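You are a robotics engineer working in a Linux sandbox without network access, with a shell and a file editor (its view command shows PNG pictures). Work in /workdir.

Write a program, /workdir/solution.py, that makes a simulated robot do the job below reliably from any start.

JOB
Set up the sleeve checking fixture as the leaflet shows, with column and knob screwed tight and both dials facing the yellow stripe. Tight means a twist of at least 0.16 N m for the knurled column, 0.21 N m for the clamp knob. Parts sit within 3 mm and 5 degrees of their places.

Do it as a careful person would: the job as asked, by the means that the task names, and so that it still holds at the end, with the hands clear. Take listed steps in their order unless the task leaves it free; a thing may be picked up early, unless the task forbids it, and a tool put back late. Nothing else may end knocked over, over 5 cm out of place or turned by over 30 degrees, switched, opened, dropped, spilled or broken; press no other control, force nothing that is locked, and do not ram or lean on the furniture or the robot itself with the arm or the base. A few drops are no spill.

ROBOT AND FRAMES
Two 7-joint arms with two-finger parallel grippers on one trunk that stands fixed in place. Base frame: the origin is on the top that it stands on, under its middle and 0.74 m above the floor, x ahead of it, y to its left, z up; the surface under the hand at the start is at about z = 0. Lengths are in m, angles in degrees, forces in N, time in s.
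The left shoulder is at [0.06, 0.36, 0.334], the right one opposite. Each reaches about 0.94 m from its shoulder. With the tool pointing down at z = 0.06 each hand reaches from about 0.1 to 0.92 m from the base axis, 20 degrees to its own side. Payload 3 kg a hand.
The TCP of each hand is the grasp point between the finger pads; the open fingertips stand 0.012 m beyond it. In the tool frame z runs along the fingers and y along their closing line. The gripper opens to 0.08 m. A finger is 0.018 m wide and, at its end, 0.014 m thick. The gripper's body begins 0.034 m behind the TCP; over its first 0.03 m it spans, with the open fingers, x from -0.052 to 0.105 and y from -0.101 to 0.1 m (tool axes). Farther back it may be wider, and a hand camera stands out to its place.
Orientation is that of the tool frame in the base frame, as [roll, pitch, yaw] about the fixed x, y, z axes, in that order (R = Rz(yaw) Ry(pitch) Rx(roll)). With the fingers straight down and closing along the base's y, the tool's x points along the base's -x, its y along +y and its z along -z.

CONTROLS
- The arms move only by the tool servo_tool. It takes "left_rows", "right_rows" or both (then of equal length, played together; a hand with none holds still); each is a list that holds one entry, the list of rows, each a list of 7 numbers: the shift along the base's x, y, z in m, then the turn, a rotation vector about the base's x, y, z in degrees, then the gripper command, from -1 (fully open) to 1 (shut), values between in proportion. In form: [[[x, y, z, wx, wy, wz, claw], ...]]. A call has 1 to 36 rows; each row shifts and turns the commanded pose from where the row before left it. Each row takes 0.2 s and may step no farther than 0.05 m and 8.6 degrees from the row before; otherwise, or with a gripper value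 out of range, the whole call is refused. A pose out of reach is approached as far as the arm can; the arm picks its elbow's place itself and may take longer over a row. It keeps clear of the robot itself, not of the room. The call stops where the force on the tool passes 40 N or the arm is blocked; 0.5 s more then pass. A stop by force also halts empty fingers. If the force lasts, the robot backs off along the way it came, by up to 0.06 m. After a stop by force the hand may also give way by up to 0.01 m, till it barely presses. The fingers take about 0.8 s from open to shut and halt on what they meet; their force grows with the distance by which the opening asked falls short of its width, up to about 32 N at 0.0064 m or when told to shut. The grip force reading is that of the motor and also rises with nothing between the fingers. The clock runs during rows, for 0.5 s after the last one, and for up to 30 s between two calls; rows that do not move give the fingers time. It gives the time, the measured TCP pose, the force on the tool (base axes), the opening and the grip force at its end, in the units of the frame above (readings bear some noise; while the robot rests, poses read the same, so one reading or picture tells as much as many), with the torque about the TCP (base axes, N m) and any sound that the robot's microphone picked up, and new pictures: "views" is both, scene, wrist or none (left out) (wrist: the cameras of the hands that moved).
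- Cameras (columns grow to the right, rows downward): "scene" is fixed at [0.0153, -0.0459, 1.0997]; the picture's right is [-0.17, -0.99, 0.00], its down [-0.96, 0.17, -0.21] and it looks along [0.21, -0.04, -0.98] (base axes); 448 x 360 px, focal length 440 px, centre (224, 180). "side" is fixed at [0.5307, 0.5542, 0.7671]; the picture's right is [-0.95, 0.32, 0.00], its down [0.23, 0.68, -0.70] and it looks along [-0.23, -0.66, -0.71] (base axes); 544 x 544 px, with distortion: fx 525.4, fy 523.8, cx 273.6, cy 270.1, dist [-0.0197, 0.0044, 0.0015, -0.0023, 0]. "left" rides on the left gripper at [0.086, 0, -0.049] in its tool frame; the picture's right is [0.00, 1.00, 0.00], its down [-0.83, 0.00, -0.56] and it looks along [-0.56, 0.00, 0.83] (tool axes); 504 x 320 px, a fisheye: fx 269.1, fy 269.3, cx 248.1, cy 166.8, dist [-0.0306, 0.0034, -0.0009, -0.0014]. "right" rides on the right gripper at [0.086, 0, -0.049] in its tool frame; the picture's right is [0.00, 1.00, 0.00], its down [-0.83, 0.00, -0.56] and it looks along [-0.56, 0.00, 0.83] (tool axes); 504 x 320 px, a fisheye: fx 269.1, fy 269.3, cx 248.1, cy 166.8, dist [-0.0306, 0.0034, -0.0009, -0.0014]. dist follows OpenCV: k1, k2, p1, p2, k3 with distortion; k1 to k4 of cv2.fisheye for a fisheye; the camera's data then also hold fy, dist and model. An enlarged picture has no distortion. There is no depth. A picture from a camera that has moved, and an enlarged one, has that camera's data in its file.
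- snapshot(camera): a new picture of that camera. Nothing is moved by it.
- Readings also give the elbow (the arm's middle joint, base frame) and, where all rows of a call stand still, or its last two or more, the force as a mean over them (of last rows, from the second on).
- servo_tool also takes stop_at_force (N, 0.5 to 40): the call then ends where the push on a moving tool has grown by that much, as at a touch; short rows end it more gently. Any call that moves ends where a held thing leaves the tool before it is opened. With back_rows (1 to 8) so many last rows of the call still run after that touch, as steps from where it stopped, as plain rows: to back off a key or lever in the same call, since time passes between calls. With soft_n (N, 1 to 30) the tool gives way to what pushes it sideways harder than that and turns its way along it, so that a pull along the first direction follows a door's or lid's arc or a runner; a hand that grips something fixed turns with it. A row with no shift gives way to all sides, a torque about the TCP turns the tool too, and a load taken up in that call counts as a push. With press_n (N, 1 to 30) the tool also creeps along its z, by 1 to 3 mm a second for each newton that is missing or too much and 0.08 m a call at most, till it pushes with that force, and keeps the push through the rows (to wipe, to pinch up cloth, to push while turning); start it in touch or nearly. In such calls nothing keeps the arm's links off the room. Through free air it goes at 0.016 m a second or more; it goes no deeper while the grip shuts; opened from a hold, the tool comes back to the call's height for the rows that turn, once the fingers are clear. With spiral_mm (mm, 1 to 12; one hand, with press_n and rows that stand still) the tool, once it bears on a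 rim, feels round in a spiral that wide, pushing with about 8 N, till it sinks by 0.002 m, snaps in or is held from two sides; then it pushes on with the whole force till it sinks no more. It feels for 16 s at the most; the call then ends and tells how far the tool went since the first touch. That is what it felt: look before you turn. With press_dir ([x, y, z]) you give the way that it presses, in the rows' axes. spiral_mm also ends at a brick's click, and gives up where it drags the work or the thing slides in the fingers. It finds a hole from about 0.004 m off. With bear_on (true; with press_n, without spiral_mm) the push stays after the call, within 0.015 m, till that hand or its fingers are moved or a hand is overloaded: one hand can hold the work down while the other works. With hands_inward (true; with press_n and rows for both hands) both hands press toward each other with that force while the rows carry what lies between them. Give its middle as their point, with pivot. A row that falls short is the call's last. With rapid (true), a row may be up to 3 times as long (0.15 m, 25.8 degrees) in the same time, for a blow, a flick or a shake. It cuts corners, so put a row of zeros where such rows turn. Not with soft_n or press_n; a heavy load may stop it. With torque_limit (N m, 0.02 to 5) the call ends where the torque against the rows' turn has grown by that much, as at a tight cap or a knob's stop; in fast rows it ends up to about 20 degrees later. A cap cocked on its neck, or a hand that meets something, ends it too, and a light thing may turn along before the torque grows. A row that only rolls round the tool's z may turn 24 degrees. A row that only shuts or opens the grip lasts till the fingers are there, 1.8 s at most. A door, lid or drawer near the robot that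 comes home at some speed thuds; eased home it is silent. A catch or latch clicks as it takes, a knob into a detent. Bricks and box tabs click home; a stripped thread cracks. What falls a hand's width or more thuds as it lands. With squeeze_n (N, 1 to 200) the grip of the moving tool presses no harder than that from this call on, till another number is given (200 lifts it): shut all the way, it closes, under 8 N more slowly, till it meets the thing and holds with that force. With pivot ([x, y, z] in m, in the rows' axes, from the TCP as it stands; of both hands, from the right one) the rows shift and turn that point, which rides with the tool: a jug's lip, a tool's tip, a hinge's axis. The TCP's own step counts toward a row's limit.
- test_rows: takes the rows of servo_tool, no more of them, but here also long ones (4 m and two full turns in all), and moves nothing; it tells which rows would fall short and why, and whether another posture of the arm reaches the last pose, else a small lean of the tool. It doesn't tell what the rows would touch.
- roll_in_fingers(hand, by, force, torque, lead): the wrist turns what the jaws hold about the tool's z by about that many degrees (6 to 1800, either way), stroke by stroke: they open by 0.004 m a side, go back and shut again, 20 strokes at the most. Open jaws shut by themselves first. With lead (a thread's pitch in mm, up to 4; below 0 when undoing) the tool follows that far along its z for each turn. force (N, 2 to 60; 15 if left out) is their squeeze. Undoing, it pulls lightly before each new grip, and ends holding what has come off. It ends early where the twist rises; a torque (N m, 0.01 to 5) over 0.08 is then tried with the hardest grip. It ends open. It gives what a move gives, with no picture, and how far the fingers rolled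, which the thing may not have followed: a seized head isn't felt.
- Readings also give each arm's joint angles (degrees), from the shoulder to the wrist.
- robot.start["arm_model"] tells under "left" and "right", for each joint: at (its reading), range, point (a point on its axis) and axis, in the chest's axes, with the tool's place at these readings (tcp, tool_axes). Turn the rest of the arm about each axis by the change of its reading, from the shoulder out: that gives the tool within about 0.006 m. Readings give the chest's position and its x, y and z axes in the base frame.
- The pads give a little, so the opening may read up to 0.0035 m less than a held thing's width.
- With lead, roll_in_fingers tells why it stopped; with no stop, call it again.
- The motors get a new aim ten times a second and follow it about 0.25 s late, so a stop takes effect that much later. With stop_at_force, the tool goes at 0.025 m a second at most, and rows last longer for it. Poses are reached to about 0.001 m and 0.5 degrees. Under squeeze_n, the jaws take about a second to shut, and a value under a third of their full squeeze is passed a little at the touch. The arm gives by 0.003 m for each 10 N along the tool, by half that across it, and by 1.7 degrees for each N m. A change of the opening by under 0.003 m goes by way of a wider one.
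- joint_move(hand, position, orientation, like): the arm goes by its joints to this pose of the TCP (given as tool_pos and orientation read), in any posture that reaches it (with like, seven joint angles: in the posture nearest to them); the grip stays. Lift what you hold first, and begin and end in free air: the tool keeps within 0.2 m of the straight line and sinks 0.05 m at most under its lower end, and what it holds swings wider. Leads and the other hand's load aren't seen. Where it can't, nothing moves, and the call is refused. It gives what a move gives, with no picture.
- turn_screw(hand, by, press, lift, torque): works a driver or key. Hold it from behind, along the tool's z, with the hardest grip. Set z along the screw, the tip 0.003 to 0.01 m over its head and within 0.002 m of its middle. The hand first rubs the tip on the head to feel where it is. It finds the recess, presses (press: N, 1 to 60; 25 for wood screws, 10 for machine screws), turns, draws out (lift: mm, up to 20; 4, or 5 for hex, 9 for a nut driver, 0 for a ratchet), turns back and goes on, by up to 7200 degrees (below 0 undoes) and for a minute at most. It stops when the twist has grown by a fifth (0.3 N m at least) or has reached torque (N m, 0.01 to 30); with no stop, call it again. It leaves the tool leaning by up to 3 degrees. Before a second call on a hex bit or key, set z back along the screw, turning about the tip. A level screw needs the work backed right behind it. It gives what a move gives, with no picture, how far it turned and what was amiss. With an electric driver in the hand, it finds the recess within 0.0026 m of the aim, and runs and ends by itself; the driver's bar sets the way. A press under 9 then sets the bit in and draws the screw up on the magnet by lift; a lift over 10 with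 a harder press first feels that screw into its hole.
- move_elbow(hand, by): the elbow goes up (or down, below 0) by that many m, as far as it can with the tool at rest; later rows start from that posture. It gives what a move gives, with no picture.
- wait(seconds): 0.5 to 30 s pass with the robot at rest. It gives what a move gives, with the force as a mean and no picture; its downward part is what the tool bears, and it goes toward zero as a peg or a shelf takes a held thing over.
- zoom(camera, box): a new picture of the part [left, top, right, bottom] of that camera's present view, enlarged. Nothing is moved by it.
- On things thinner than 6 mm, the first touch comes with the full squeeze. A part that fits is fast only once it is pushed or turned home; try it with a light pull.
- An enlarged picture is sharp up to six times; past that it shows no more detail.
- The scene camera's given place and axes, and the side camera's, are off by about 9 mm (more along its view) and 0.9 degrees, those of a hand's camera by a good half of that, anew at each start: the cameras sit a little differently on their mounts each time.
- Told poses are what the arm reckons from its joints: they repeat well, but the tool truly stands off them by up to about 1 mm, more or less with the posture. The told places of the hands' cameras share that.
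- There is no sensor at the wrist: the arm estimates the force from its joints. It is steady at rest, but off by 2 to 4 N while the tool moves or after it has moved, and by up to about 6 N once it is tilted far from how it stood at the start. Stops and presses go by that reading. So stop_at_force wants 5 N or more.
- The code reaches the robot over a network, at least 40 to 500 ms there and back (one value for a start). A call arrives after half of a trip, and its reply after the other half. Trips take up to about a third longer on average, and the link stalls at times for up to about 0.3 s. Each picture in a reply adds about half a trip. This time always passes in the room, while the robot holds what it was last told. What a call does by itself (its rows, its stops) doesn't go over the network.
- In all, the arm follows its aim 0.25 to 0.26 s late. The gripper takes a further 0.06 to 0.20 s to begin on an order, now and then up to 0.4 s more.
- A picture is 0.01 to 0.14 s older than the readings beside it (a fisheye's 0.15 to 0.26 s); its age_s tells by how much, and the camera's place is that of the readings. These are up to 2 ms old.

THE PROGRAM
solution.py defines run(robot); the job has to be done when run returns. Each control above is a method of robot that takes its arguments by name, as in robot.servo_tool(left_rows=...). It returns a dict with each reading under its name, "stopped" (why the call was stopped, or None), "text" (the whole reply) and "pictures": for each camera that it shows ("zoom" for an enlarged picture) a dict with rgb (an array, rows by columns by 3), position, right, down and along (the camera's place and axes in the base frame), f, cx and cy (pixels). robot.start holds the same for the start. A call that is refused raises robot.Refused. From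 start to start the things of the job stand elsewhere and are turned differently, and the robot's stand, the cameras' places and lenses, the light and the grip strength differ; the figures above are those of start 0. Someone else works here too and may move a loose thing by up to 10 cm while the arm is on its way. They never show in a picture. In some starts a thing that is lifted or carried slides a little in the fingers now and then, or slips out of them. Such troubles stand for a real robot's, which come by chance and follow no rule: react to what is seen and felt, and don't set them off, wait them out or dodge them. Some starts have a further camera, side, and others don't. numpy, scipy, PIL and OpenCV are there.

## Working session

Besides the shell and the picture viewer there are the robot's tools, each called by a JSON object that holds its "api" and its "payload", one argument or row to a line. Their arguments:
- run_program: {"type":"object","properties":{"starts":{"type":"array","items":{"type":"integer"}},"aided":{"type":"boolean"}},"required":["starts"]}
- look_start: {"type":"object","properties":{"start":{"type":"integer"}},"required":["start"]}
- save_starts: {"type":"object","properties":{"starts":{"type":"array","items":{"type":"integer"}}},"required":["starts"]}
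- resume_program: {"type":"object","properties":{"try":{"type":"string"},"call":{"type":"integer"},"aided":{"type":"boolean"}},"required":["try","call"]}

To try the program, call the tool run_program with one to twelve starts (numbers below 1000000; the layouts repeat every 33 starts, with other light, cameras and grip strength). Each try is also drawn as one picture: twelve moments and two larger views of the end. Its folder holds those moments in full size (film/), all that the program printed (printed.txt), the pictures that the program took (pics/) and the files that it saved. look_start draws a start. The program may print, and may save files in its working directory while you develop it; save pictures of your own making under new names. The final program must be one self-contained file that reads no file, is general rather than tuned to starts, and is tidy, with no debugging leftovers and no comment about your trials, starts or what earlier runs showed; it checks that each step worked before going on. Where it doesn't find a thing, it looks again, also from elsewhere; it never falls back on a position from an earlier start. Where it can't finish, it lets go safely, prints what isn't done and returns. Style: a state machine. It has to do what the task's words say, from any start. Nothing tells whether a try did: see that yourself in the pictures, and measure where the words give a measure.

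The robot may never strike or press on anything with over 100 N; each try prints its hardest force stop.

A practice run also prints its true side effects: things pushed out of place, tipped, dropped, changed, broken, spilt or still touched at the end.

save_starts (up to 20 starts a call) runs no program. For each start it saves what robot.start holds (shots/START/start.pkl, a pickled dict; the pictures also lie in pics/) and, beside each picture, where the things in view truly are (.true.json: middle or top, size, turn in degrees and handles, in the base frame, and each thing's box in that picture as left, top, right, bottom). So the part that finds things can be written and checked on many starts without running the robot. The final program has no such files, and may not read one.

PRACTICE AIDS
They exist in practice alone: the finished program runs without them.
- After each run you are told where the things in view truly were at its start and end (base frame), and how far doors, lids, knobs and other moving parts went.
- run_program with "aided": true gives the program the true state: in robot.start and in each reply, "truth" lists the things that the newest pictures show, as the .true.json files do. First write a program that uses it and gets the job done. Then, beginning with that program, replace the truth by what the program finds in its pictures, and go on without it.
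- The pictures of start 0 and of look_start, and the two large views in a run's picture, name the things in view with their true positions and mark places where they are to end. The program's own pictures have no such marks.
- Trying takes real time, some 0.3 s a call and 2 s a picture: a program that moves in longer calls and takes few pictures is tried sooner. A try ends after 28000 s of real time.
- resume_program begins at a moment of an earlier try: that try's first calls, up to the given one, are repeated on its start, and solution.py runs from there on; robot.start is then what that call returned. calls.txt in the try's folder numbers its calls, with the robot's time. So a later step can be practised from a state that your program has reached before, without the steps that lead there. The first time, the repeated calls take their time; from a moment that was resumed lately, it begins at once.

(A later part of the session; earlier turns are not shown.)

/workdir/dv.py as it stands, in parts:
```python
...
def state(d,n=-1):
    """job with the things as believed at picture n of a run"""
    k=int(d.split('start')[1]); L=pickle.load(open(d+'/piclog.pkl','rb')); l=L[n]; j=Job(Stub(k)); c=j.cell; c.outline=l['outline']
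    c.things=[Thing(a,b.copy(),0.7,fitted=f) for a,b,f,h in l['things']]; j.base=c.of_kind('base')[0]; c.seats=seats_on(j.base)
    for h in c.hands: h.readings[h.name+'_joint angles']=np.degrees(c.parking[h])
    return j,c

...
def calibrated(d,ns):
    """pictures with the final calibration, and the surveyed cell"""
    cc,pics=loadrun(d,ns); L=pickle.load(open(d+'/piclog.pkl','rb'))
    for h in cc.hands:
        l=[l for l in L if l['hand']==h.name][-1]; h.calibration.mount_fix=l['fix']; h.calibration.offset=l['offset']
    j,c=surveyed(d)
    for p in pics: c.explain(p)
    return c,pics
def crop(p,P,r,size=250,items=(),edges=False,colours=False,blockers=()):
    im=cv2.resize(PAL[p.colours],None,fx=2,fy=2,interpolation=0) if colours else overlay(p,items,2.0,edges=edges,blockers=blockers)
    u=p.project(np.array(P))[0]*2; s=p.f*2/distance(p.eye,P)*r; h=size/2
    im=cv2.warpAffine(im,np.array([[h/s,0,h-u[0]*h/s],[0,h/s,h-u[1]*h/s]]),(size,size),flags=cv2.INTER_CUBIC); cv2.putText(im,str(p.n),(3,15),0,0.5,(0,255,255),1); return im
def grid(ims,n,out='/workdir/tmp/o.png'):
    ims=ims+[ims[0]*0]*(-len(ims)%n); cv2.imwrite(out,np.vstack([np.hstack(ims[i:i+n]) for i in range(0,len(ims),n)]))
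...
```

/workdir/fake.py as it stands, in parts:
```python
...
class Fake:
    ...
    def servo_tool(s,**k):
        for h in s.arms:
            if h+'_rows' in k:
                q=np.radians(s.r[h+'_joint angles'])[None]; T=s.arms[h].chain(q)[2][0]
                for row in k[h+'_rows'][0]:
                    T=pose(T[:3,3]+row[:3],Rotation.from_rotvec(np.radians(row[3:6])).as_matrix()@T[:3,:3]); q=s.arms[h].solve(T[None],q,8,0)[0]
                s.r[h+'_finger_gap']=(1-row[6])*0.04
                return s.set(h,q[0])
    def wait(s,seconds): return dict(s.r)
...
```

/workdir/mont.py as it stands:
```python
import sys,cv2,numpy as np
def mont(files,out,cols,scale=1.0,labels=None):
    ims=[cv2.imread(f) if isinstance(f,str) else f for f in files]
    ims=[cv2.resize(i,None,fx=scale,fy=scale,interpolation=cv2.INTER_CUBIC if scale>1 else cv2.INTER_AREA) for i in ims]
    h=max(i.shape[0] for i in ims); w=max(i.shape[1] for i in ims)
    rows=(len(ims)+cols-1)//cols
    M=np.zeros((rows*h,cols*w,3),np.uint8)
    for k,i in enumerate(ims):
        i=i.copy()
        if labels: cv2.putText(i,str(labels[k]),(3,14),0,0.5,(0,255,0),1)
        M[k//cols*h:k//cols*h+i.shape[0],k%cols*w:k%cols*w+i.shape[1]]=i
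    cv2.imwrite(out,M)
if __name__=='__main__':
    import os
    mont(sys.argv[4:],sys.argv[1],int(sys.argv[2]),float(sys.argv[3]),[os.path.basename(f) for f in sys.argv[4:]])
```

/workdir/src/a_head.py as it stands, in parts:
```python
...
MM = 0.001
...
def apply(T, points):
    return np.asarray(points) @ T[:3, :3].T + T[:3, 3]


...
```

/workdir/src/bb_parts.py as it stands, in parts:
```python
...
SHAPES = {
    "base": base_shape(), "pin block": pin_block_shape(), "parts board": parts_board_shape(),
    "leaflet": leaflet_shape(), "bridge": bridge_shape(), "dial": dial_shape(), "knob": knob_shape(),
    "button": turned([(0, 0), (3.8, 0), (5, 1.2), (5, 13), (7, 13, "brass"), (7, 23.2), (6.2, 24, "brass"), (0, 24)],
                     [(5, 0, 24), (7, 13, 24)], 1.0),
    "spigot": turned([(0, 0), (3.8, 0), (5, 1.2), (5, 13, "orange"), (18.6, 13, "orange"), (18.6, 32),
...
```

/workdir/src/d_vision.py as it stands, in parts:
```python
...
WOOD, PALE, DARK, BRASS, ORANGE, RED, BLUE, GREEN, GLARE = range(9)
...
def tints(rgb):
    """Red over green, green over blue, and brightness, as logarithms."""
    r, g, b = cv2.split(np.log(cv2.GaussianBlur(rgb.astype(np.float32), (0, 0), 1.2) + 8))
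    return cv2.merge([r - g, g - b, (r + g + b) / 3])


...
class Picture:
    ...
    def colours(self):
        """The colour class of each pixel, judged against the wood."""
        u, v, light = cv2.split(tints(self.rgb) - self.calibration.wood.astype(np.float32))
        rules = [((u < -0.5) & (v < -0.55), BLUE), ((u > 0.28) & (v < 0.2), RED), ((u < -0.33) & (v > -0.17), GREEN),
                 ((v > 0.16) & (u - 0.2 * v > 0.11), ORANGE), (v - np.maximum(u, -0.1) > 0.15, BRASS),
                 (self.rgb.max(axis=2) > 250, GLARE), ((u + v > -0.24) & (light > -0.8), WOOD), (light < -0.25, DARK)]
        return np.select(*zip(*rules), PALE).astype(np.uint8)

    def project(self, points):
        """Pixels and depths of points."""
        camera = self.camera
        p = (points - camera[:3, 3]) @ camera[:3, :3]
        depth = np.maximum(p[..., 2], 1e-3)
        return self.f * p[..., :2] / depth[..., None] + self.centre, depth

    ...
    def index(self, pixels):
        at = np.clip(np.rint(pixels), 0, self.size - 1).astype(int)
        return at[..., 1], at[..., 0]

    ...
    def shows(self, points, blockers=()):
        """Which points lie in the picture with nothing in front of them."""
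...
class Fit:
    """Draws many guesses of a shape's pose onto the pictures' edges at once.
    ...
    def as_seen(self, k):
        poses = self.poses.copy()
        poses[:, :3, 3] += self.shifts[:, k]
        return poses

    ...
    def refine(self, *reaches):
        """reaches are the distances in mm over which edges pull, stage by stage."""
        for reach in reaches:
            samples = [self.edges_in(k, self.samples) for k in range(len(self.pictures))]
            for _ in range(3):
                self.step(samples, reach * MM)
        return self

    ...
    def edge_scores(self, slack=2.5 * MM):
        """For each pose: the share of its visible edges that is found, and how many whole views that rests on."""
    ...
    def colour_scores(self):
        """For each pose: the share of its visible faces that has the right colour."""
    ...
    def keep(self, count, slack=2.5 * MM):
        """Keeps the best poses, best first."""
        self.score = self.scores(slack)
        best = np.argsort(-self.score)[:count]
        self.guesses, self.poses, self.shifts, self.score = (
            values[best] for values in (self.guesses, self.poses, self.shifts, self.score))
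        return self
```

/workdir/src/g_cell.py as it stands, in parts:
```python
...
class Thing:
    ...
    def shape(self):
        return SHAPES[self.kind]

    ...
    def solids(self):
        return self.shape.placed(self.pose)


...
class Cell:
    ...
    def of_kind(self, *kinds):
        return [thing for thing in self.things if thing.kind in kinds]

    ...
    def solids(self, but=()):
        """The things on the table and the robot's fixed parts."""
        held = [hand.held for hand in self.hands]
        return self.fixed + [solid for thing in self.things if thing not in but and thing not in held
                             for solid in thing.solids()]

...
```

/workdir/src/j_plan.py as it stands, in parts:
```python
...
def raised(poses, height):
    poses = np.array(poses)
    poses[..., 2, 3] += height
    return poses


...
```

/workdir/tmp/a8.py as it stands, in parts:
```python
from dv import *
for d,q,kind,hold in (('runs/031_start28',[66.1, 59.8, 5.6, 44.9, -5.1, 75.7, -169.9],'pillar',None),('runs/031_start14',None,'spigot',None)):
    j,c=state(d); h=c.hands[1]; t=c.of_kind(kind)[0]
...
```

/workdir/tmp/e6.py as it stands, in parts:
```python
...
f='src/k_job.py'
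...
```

```bash
cd /workdir && cat > solution.py <<'EOF'
import numpy as np
H='right'
def run(robot):
    global H
    s=robot.start
    H='left' if s['left_tool_pos'][2]<s['right_tool_pos'][2] else 'right'
    def play(rows,**k): return robot.servo_tool(**{H+'_rows':[rows]},**k)
    def yaw():
        r=robot.snapshot(camera=H); t=r['truth'] if isinstance(r['truth'],list) else r['truth']['things']
        return [(x['yaw'],x['centre'][2]) for x in t if x['name'] in('knurled column','clamp knob') and x['centre'][2]>0.06]
    op=float(1-2*s[H+'_finger_gap']/0.08)
    def tz(r): return r[H+'_wrist_torque'][2]
    def twist(limit,deg=60,step=2):
        r=play([[0,0,0,0,0,0,1]],squeeze_n=200); t0=tz(robot.wait(seconds=0.5)); y0=r[H+'_orientation'][2]
        r=play([[0,0,0,0,0,-step,1]]*int(deg/step),torque_limit=limit); a=tz(r); w=[tz(robot.wait(seconds=0.5)) for _ in range(2)]
        turned=(y0-r[H+'_orientation'][2])%360; g=r[H+'_gripper_force']
        o=play([[0,0,0,0,0,0,op]]); t1=[tz(robot.wait(seconds=0.5)) for _ in range(2)]
        print(limit,'turned %.1f'%turned,'before',t0,'end',a,w,'open',t1,'grip',g,'q7',r[H+'_joint angles'][6],(r['stopped'] or '')[-70:],r.get('sound'),yaw())
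        if turned>20: play([[0,0,0,0,0,turned/6,op]]*6)
        return r['stopped']
    play([[0,0,0,0,0,20,op]]*4)
    print(H,yaw())
    for k in range(16):
        if twist(0.2,100,4): break
    for limit in (0.2,0.26,0.26,0.32,0.4,0.5,0.65,0.8,1.0,1.3): twist(limit,36,1)
EOF
```

```text
(no output)
```

{"api": "resume_program", "payload": {
  "try": "031_start4",
  "call": 406,
  "aided": true
}}

```text
start 4: the program ran to its end; ended at 1141 s after 107 calls; force stops 0; side effects: fixture column is still touched; picture: runs/032_start4/film.png
truly, at the start (base frame, m): rest button middle [0.476, 0.204, 0.012], turned 136.0 degrees; rest button middle [0.45, 0.052, 0.012], turned -84.0 degrees; rest button middle [0.119, 0.254, 0.012], turned 59.0 degrees; centring spigot middle [0.477, -0.123, 0.017], turned -147.0 degrees; guide pillar middle [0.325, 0.183, 0.05], turned -98.0 degrees; master sleeve middle [0.543, -0.44, 0.015], turned -95.0 degrees; gauge bridge middle [0.185, -0.207, 0.01], turned -61.0 degrees; thick washer middle [0.315, -0.257, 0.01], turned 54.0 degrees; stem bush middle [0.492, 0.253, 0.01], turned -86.0 degrees; dial gauge middle [0.375, -0.405, 0.017], turned -161.0 degrees; stem bush middle [0.215, -0.019, 0.01], turned 169.0 degrees; dial gauge middle [0.272, -0.494, 0.017], turned 7.0 degrees; knurled column middle [0.173, -0.583, 0.045], turned 65.0 degrees; clamp knob middle [0.422, -0.311, 0.018], turned -71.0 degrees; fixture leaflet middle [0.614, -0.13, 0.133], turned -90.0 degrees; gauge parts board middle [0.327, -0.414, 0.024], turned -91.0 degrees
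truly, at the end (base frame, m): rest button middle [0.354, -0.106, 0.021], turned 92.0 degrees; rest button middle [0.312, -0.13, 0.021], turned 50.0 degrees; rest button middle [0.354, -0.154, 0.021], turned 92.0 degrees; centring spigot middle [0.34, -0.13, 0.026], turned -12.0 degrees; guide pillar middle [0.325, 0.183, 0.05], turned -98.0 degrees; master sleeve middle [0.543, -0.44, 0.015], turned -95.0 degrees; gauge bridge middle [0.185, -0.207, 0.01], turned -61.0 degrees; thick washer middle [0.315, -0.257, 0.01], turned 54.0 degrees; stem bush middle [0.492, 0.253, 0.01], turned -86.0 degrees; dial gauge middle [0.375, -0.405, 0.017], turned -161.0 degrees; stem bush middle [0.215, -0.019, 0.01], turned 169.0 degrees; dial gauge middle [0.272, -0.494, 0.017], turned 7.0 degrees; knurled column middle [0.34, -0.054, 0.067], turned -11.0 degrees; clamp knob middle [0.422, -0.311, 0.018], turned -71.0 degrees; pin block middle [0.313, 0.134, 0.01], turned -98.0 degrees; fixture leaflet middle [0.614, -0.13, 0.133], turned -90.0 degrees
right [(-3.0, 0.067)]
0.2 turned 0.5 before 0.07 end 0.13 [0.13, 0.13] open [0.13, 0.12] grip 23.2 q7 -35.2 e grew by the amount asked; the commanded pose is now the measured one None [(-7.0, 0.067)]
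0.2 turned 0.5 before 0.12 end 0.09 [0.1, 0.1] open [0.09, 0.1] grip 23.9 q7 -34.7 e grew by the amount asked; the commanded pose is now the measured one None [(-7.0, 0.067)]
0.26 turned 0.7 before 0.11 end -0.03 [-0.06, -0.05] open [0.1, 0.09] grip 24.3 q7 -34.4 e grew by the amount asked; the commanded pose is now the measured one None [(-8.0, 0.067)]
0.26 turned 0.6 before 0.09 end 0.01 [-0.01, 0.01] open [0.11, 0.11] grip 23.6 q7 -33.9 e grew by the amount asked; the commanded pose is now the measured one None [(-8.0, 0.067)]
0.32 turned 1.4 before 0.07 end -0.02 [-0.03, -0.02] open [0.06, 0.07] grip 24.1 q7 -32.8 e grew by the amount asked; the commanded pose is now the measured one None [(-9.0, 0.067)]
0.4 turned 35.7 before 0.06 end 0.23 [0.21, 0.21] open [0.02, 0.03] grip 24.0 q7 0.2  None [(-11.0, 0.067)]
0.5 turned 35.6 before 0.01 end 0.31 [0.29, 0.29] open [0.1, 0.11] grip 23.8 q7 0.6  None [(-11.0, 0.067)]
0.65 turned 35.6 before 0.13 end 0.31 [0.32, 0.31] open [0.13, 0.13] grip 24.5 q7 1.0  None [(-11.0, 0.067)]
0.8 turned 35.3 before 0.03 end 0.25 [0.24, 0.22] open [0.07, 0.07] grip 24.3 q7 1.3  None [(-11.0, 0.067)]
1.0 turned 35.6 before 0.01 end 0.22 [0.21, 0.22] open [0.09, 0.07] grip 23.8 q7 2.1  None [(-11.0, 0.067)]
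1.3 turned 35.6 before 0.06 end 0.22 [0.21, 0.21] open [0.05, 0.05] grip 23.5 q7 2.6  None [(-11.0, 0.067)]
```

```bash
cd /workdir && cat > solution.py <<'EOF'
import numpy as np
H='right'
def run(robot):
    global H
    s=robot.start
    H='left' if s['left_tool_pos'][2]<s['right_tool_pos'][2] else 'right'
    def play(rows,**k): return robot.servo_tool(**{H+'_rows':[rows]},**k)
    def yaw():
        r=robot.snapshot(camera=H); t=r['truth'] if isinstance(r['truth'],list) else r['truth']['things']
        return max([(x['centre'][2],x['yaw']) for x in t if x['name'] in('knurled column','clamp knob') and x['centre'][2]>0.06])[1]
    op=float(1-2*s[H+'_finger_gap']/0.08)
    def tz(r): return r[H+'_wrist_torque'][2]
    r=play([[0,0,0,0,0,20,op]]*4)
    print(H,yaw(),tz(r))
    r=play([[0,0,0,0,0,0,1]],squeeze_n=200); y0=r[H+'_orientation'][2]; print('closed',yaw(),tz(r),r[H+'_gripper_force'])
    out=[]
    for k in range(36):
        r=play([[0,0,0,0,0,-1,1]]); out.append('%.1f:%.2f/%d/%.1f'%((y0-r[H+'_orientation'][2]+180)%360-180,tz(r),yaw(),r[H+'_finger_gap']*1e3))
    print(' '.join(out))
    print([tz(robot.wait(seconds=1)) for _ in range(5)])
    for k in range(4):
        r=play([[0,0,0,0,0,0,op]]); a=(tz(r),yaw()); play([[0,0,0,0,0,6,op]]); r=play([[0,0,0,0,0,0,1]]); print('open',a,'closed',tz(r),yaw())
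    out=[]
    for k in range(14):
        r=play([[0,0,0,0,0,1,1]]); out.append('%.2f/%d'%(tz(r),yaw()))
    print('undo',' '.join(out))
    play([[0,0,0,0,0,5,1]]*16)
    for lim in (0.06,0.08,0.1,0.12,0.15,0.2):
        r=play([[0,0,0,0,0,-1,1]]*10,torque_limit=lim); print(lim,bool(r['stopped']),tz(r),yaw())
    play([[0,0,0,0,0,0,op]])
EOF
```

```text
(no output)
```

{"api": "resume_program", "payload": {
  "try": "031_start4",
  "call": 406,
  "aided": true
}}

```text
start 4: the program ran to its end; ended at 1096 s after 143 calls; force stops 0; side effects: fixture column is still touched; picture: runs/033_start4/film.png
truly, at the start (base frame, m): rest button middle [0.476, 0.204, 0.012], turned 136.0 degrees; rest button middle [0.45, 0.052, 0.012], turned -84.0 degrees; rest button middle [0.119, 0.254, 0.012], turned 59.0 degrees; centring spigot middle [0.477, -0.123, 0.017], turned -147.0 degrees; guide pillar middle [0.325, 0.183, 0.05], turned -98.0 degrees; master sleeve middle [0.543, -0.44, 0.015], turned -95.0 degrees; gauge bridge middle [0.185, -0.207, 0.01], turned -61.0 degrees; thick washer middle [0.315, -0.257, 0.01], turned 54.0 degrees; stem bush middle [0.492, 0.253, 0.01], turned -86.0 degrees; dial gauge middle [0.375, -0.405, 0.017], turned -161.0 degrees; stem bush middle [0.215, -0.019, 0.01], turned 169.0 degrees; dial gauge middle [0.272, -0.494, 0.017], turned 7.0 degrees; knurled column middle [0.173, -0.583, 0.045], turned 65.0 degrees; clamp knob middle [0.422, -0.311, 0.018], turned -71.0 degrees; fixture leaflet middle [0.614, -0.13, 0.133], turned -90.0 degrees; gauge parts board middle [0.327, -0.414, 0.024], turned -91.0 degrees
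truly, at the end (base frame, m): rest button middle [0.354, -0.106, 0.021], turned 92.0 degrees; rest button middle [0.312, -0.13, 0.021], turned 50.0 degrees; rest button middle [0.354, -0.154, 0.021], turned 92.0 degrees; centring spigot middle [0.34, -0.13, 0.026], turned -12.0 degrees; guide pillar middle [0.325, 0.183, 0.05], turned -98.0 degrees; master sleeve middle [0.543, -0.44, 0.015], turned -95.0 degrees; gauge bridge middle [0.185, -0.207, 0.01], turned -61.0 degrees; thick washer middle [0.315, -0.257, 0.01], turned 54.0 degrees; stem bush middle [0.492, 0.253, 0.01], turned -86.0 degrees; dial gauge middle [0.375, -0.405, 0.017], turned -161.0 degrees; stem bush middle [0.215, -0.019, 0.01], turned 169.0 degrees; dial gauge middle [0.272, -0.494, 0.017], turned 7.0 degrees; knurled column middle [0.34, -0.054, 0.067], turned 25.0 degrees; clamp knob middle [0.422, -0.311, 0.018], turned -71.0 degrees; pin block middle [0.313, 0.134, 0.01], turned -98.0 degrees; fixture leaflet middle [0.614, -0.13, 0.133], turned -90.0 degrees
right -3.0 0.09
closed -3.0 0.06 23.2
0.5:0.34/-4/25.5 1.6:0.32/-5/25.5 2.6:0.32/-6/25.5 3.6:0.32/-7/25.5 4.4:0.33/-8/25.5 5.5:0.34/-9/25.5 6.5:0.36/-10/25.5 7.6:0.34/-11/25.5 8.4:0.36/-11/25.5 9.5:0.33/-11/25.5 10.6:0.26/-11/25.5 11.7:0.26/-11/25.5 12.3:0.27/-11/25.5 13.6:0.23/-11/25.5 14.7:0.23/-11/25.8 15.5:0.23/-11/25.5 16.7:0.22/-11/25.5 17.6:0.24/-11/25.5 18.5:0.26/-11/25.5 19.6:0.26/-11/25.5 20.6:0.18/-11/25.5 21.8:0.18/-11/25.5 22.7:0.15/-11/25.5 23.6:0.16/-11/25.2 24.6:0.25/-11/25.2 25.5:0.30/-11/25.2 26.6:0.37/-11/25.2 27.4:0.39/-11/25.2 28.3:0.36/-11/25.5 29.3:0.34/-11/25.5 30.3:0.34/-11/25.5 31.4:0.34/-11/25.5 32.6:0.36/-11/25.5 33.6:0.35/-11/25.5 34.3:0.31/-11/25.5 35.6:0.30/-11/25.5
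[0.31, 0.26, 0.27, 0.25, 0.28]
open (0.07, -11.0) closed 0.01 -11.0
open (0.04, -11.0) closed 0.06 -11.0
open (0.04, -11.0) closed 0.09 -11.0
open (0.07, -11.0) closed 0.11 -11.0
undo -0.07/-11 -0.04/-11 -0.05/-11 0.01/-11 0.03/-11 0.07/-11 0.04/-11 -0.01/-11 -0.03/-11 -0.09/-11 -0.12/-11 -0.14/-10 -0.13/-9 -0.15/-8
0.06 True 0.1 72.0
0.08 False 0.13 62.0
0.1 False 0.09 52.0
0.12 True 0.16 45.0
0.15 False 0.07 35.0
0.2 False 0.03 25.0
```

```bash
cd /workdir && export PYTHONPATH=.:$PYTHONPATH OMP_NUM_THREADS=1 OPENBLAS_NUM_THREADS=1 && cat > tmp/a9.py <<'EOF'
from dv import *
ims=[]
d='runs/031_start7'; c,pics=calibrated(d,[153,162]); j,cc=state(d,162); s=[s for s in cc.seats if s.kind=='knob'][0]
for p,h in zip(pics,(7.1,1.1)):
    T=raised(s.pose,h*MM); f=Fit(SHAPES['knob'],[T],[p],cc.solids(but=cc.of_kind('knob')),(0.7,0.7,6,2,2,1),samples=300).refine(2,1,.5).keep(1); print(f.edge_scores(),f.colour_scores())
    ims+= [crop(p,apply(T,Z*.01),0.035,300,[(SHAPES['knob'],f.as_seen(0)[0])],edges=True),crop(p,apply(T,Z*.01),0.035,300,colours=True)]
d='runs/031_start9'; c,pics=calibrated(d,[75,76,77,61,87,99])
for p in pics[:-3]: ims.append(crop(p,(0.428,0.361,0.02),0.025,300))
ims.append(crop(pics[-4],(0.428,0.361,0.02),0.025,300,colours=True))
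for p in pics[-3:]:
    if p.n in(61,87,99): pass
p=[p for p in pics if p.n==87][0]; ims+=[crop(p,(0.29,0.06,0.022),0.05,300),crop(p,(0.29,0.06,0.022),0.05,300,colours=True)]
grid(ims,4)
for d in ('runs/031_start9','runs/031_start7','runs/031_start0','runs/031_start4','runs/031_start12','runs/031_start14','runs/031_start17','runs/031_start28'):
    c,pics=calibrated(d,list(range(21,60))); b=c.of_kind('base')[0]; S=[];B=[]
    P=apply(b.pose,MM*np.array([(x,y,22) for x in (-51,-48,-45) for y in range(-55,56,5)]))
    for p in pics:
        t=tints(p.rgb)-p.calibration.wood; ok=p.shows(P,c.solids(but=[b]))
        S+=list(t[p.index(p.project(P[ok])[0])])
        for x in c.of_kind('button','bush'):
            W=apply(x.pose,x.shape.patches['brass'][0]); ok=p.shows(W,c.solids())
            if ok.any(): v=t[p.index(p.project(W[ok])[0])]; B+=list(v[p.colours[p.index(p.project(W[ok])[0])]==BRASS])
    print(d[-7:],'stripe',np.percentile(S,[3,50,97],axis=0).T.round(2).tolist(),'brass',np.percentile(B,[3,50,97],axis=0).T.round(2).tolist())
EOF
python3 tmp/a9.py
```

```text
(array([0.4878709]), array([1.])) [0.40241121]
(array([0.48333071]), array([1.])) [0.36651395]
_start9 stripe [[-0.07, -0.05, -0.04], [0.42, 0.83, 1.14], [-0.42, -0.01, 0.25]] brass [[-0.07, 0.06, 0.23], [0.18, 0.4, 0.9], [-0.83, -0.32, 0.28]]
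_start7 stripe [[-0.09, -0.06, -0.05], [0.33, 0.73, 1.06], [-0.39, 0.05, 0.38]] brass [[-0.11, 0.03, 0.22], [0.14, 0.38, 0.78], [-0.88, -0.21, 0.5]]
_start0 stripe [[-0.08, -0.06, -0.03], [0.41, 0.77, 1.19], [-0.54, -0.03, 0.23]] brass [[-0.05, 0.06, 0.21], [0.2, 0.38, 0.86], [-0.85, -0.41, 0.07]]
_start4 stripe [[-0.08, -0.06, -0.03], [0.39, 0.73, 1.05], [-0.48, -0.03, 0.28]] brass [[-0.13, 0.05, 0.21], [0.15, 0.36, 0.79], [-0.82, -0.22, 0.75]]
start12 stripe [[-0.08, -0.06, -0.04], [0.36, 0.76, 1.1], [-0.45, 0.02, 0.24]] brass [[-0.07, 0.03, 0.21], [0.18, 0.38, 0.84], [-0.91, -0.25, 0.42]]
start14 stripe [[-0.08, -0.06, -0.03], [0.38, 0.81, 1.17], [-0.56, -0.09, 0.22]] brass [[-0.08, 0.08, 0.22], [0.17, 0.39, 0.9], [-0.89, -0.4, 0.35]]
start17 stripe [[-0.11, -0.07, -0.04], [0.32, 0.72, 1.05], [-0.53, -0.01, 0.22]] brass [[-0.07, 0.09, 0.23], [0.2, 0.39, 0.85], [-0.8, -0.4, 0.43]]
start28 stripe [[-0.09, -0.06, -0.04], [0.36, 0.79, 1.14], [-0.51, -0.08, 0.19]] brass [[-0.06, 0.12, 0.24], [0.18, 0.39, 0.84], [-0.91, -0.39, 0.24]]
```

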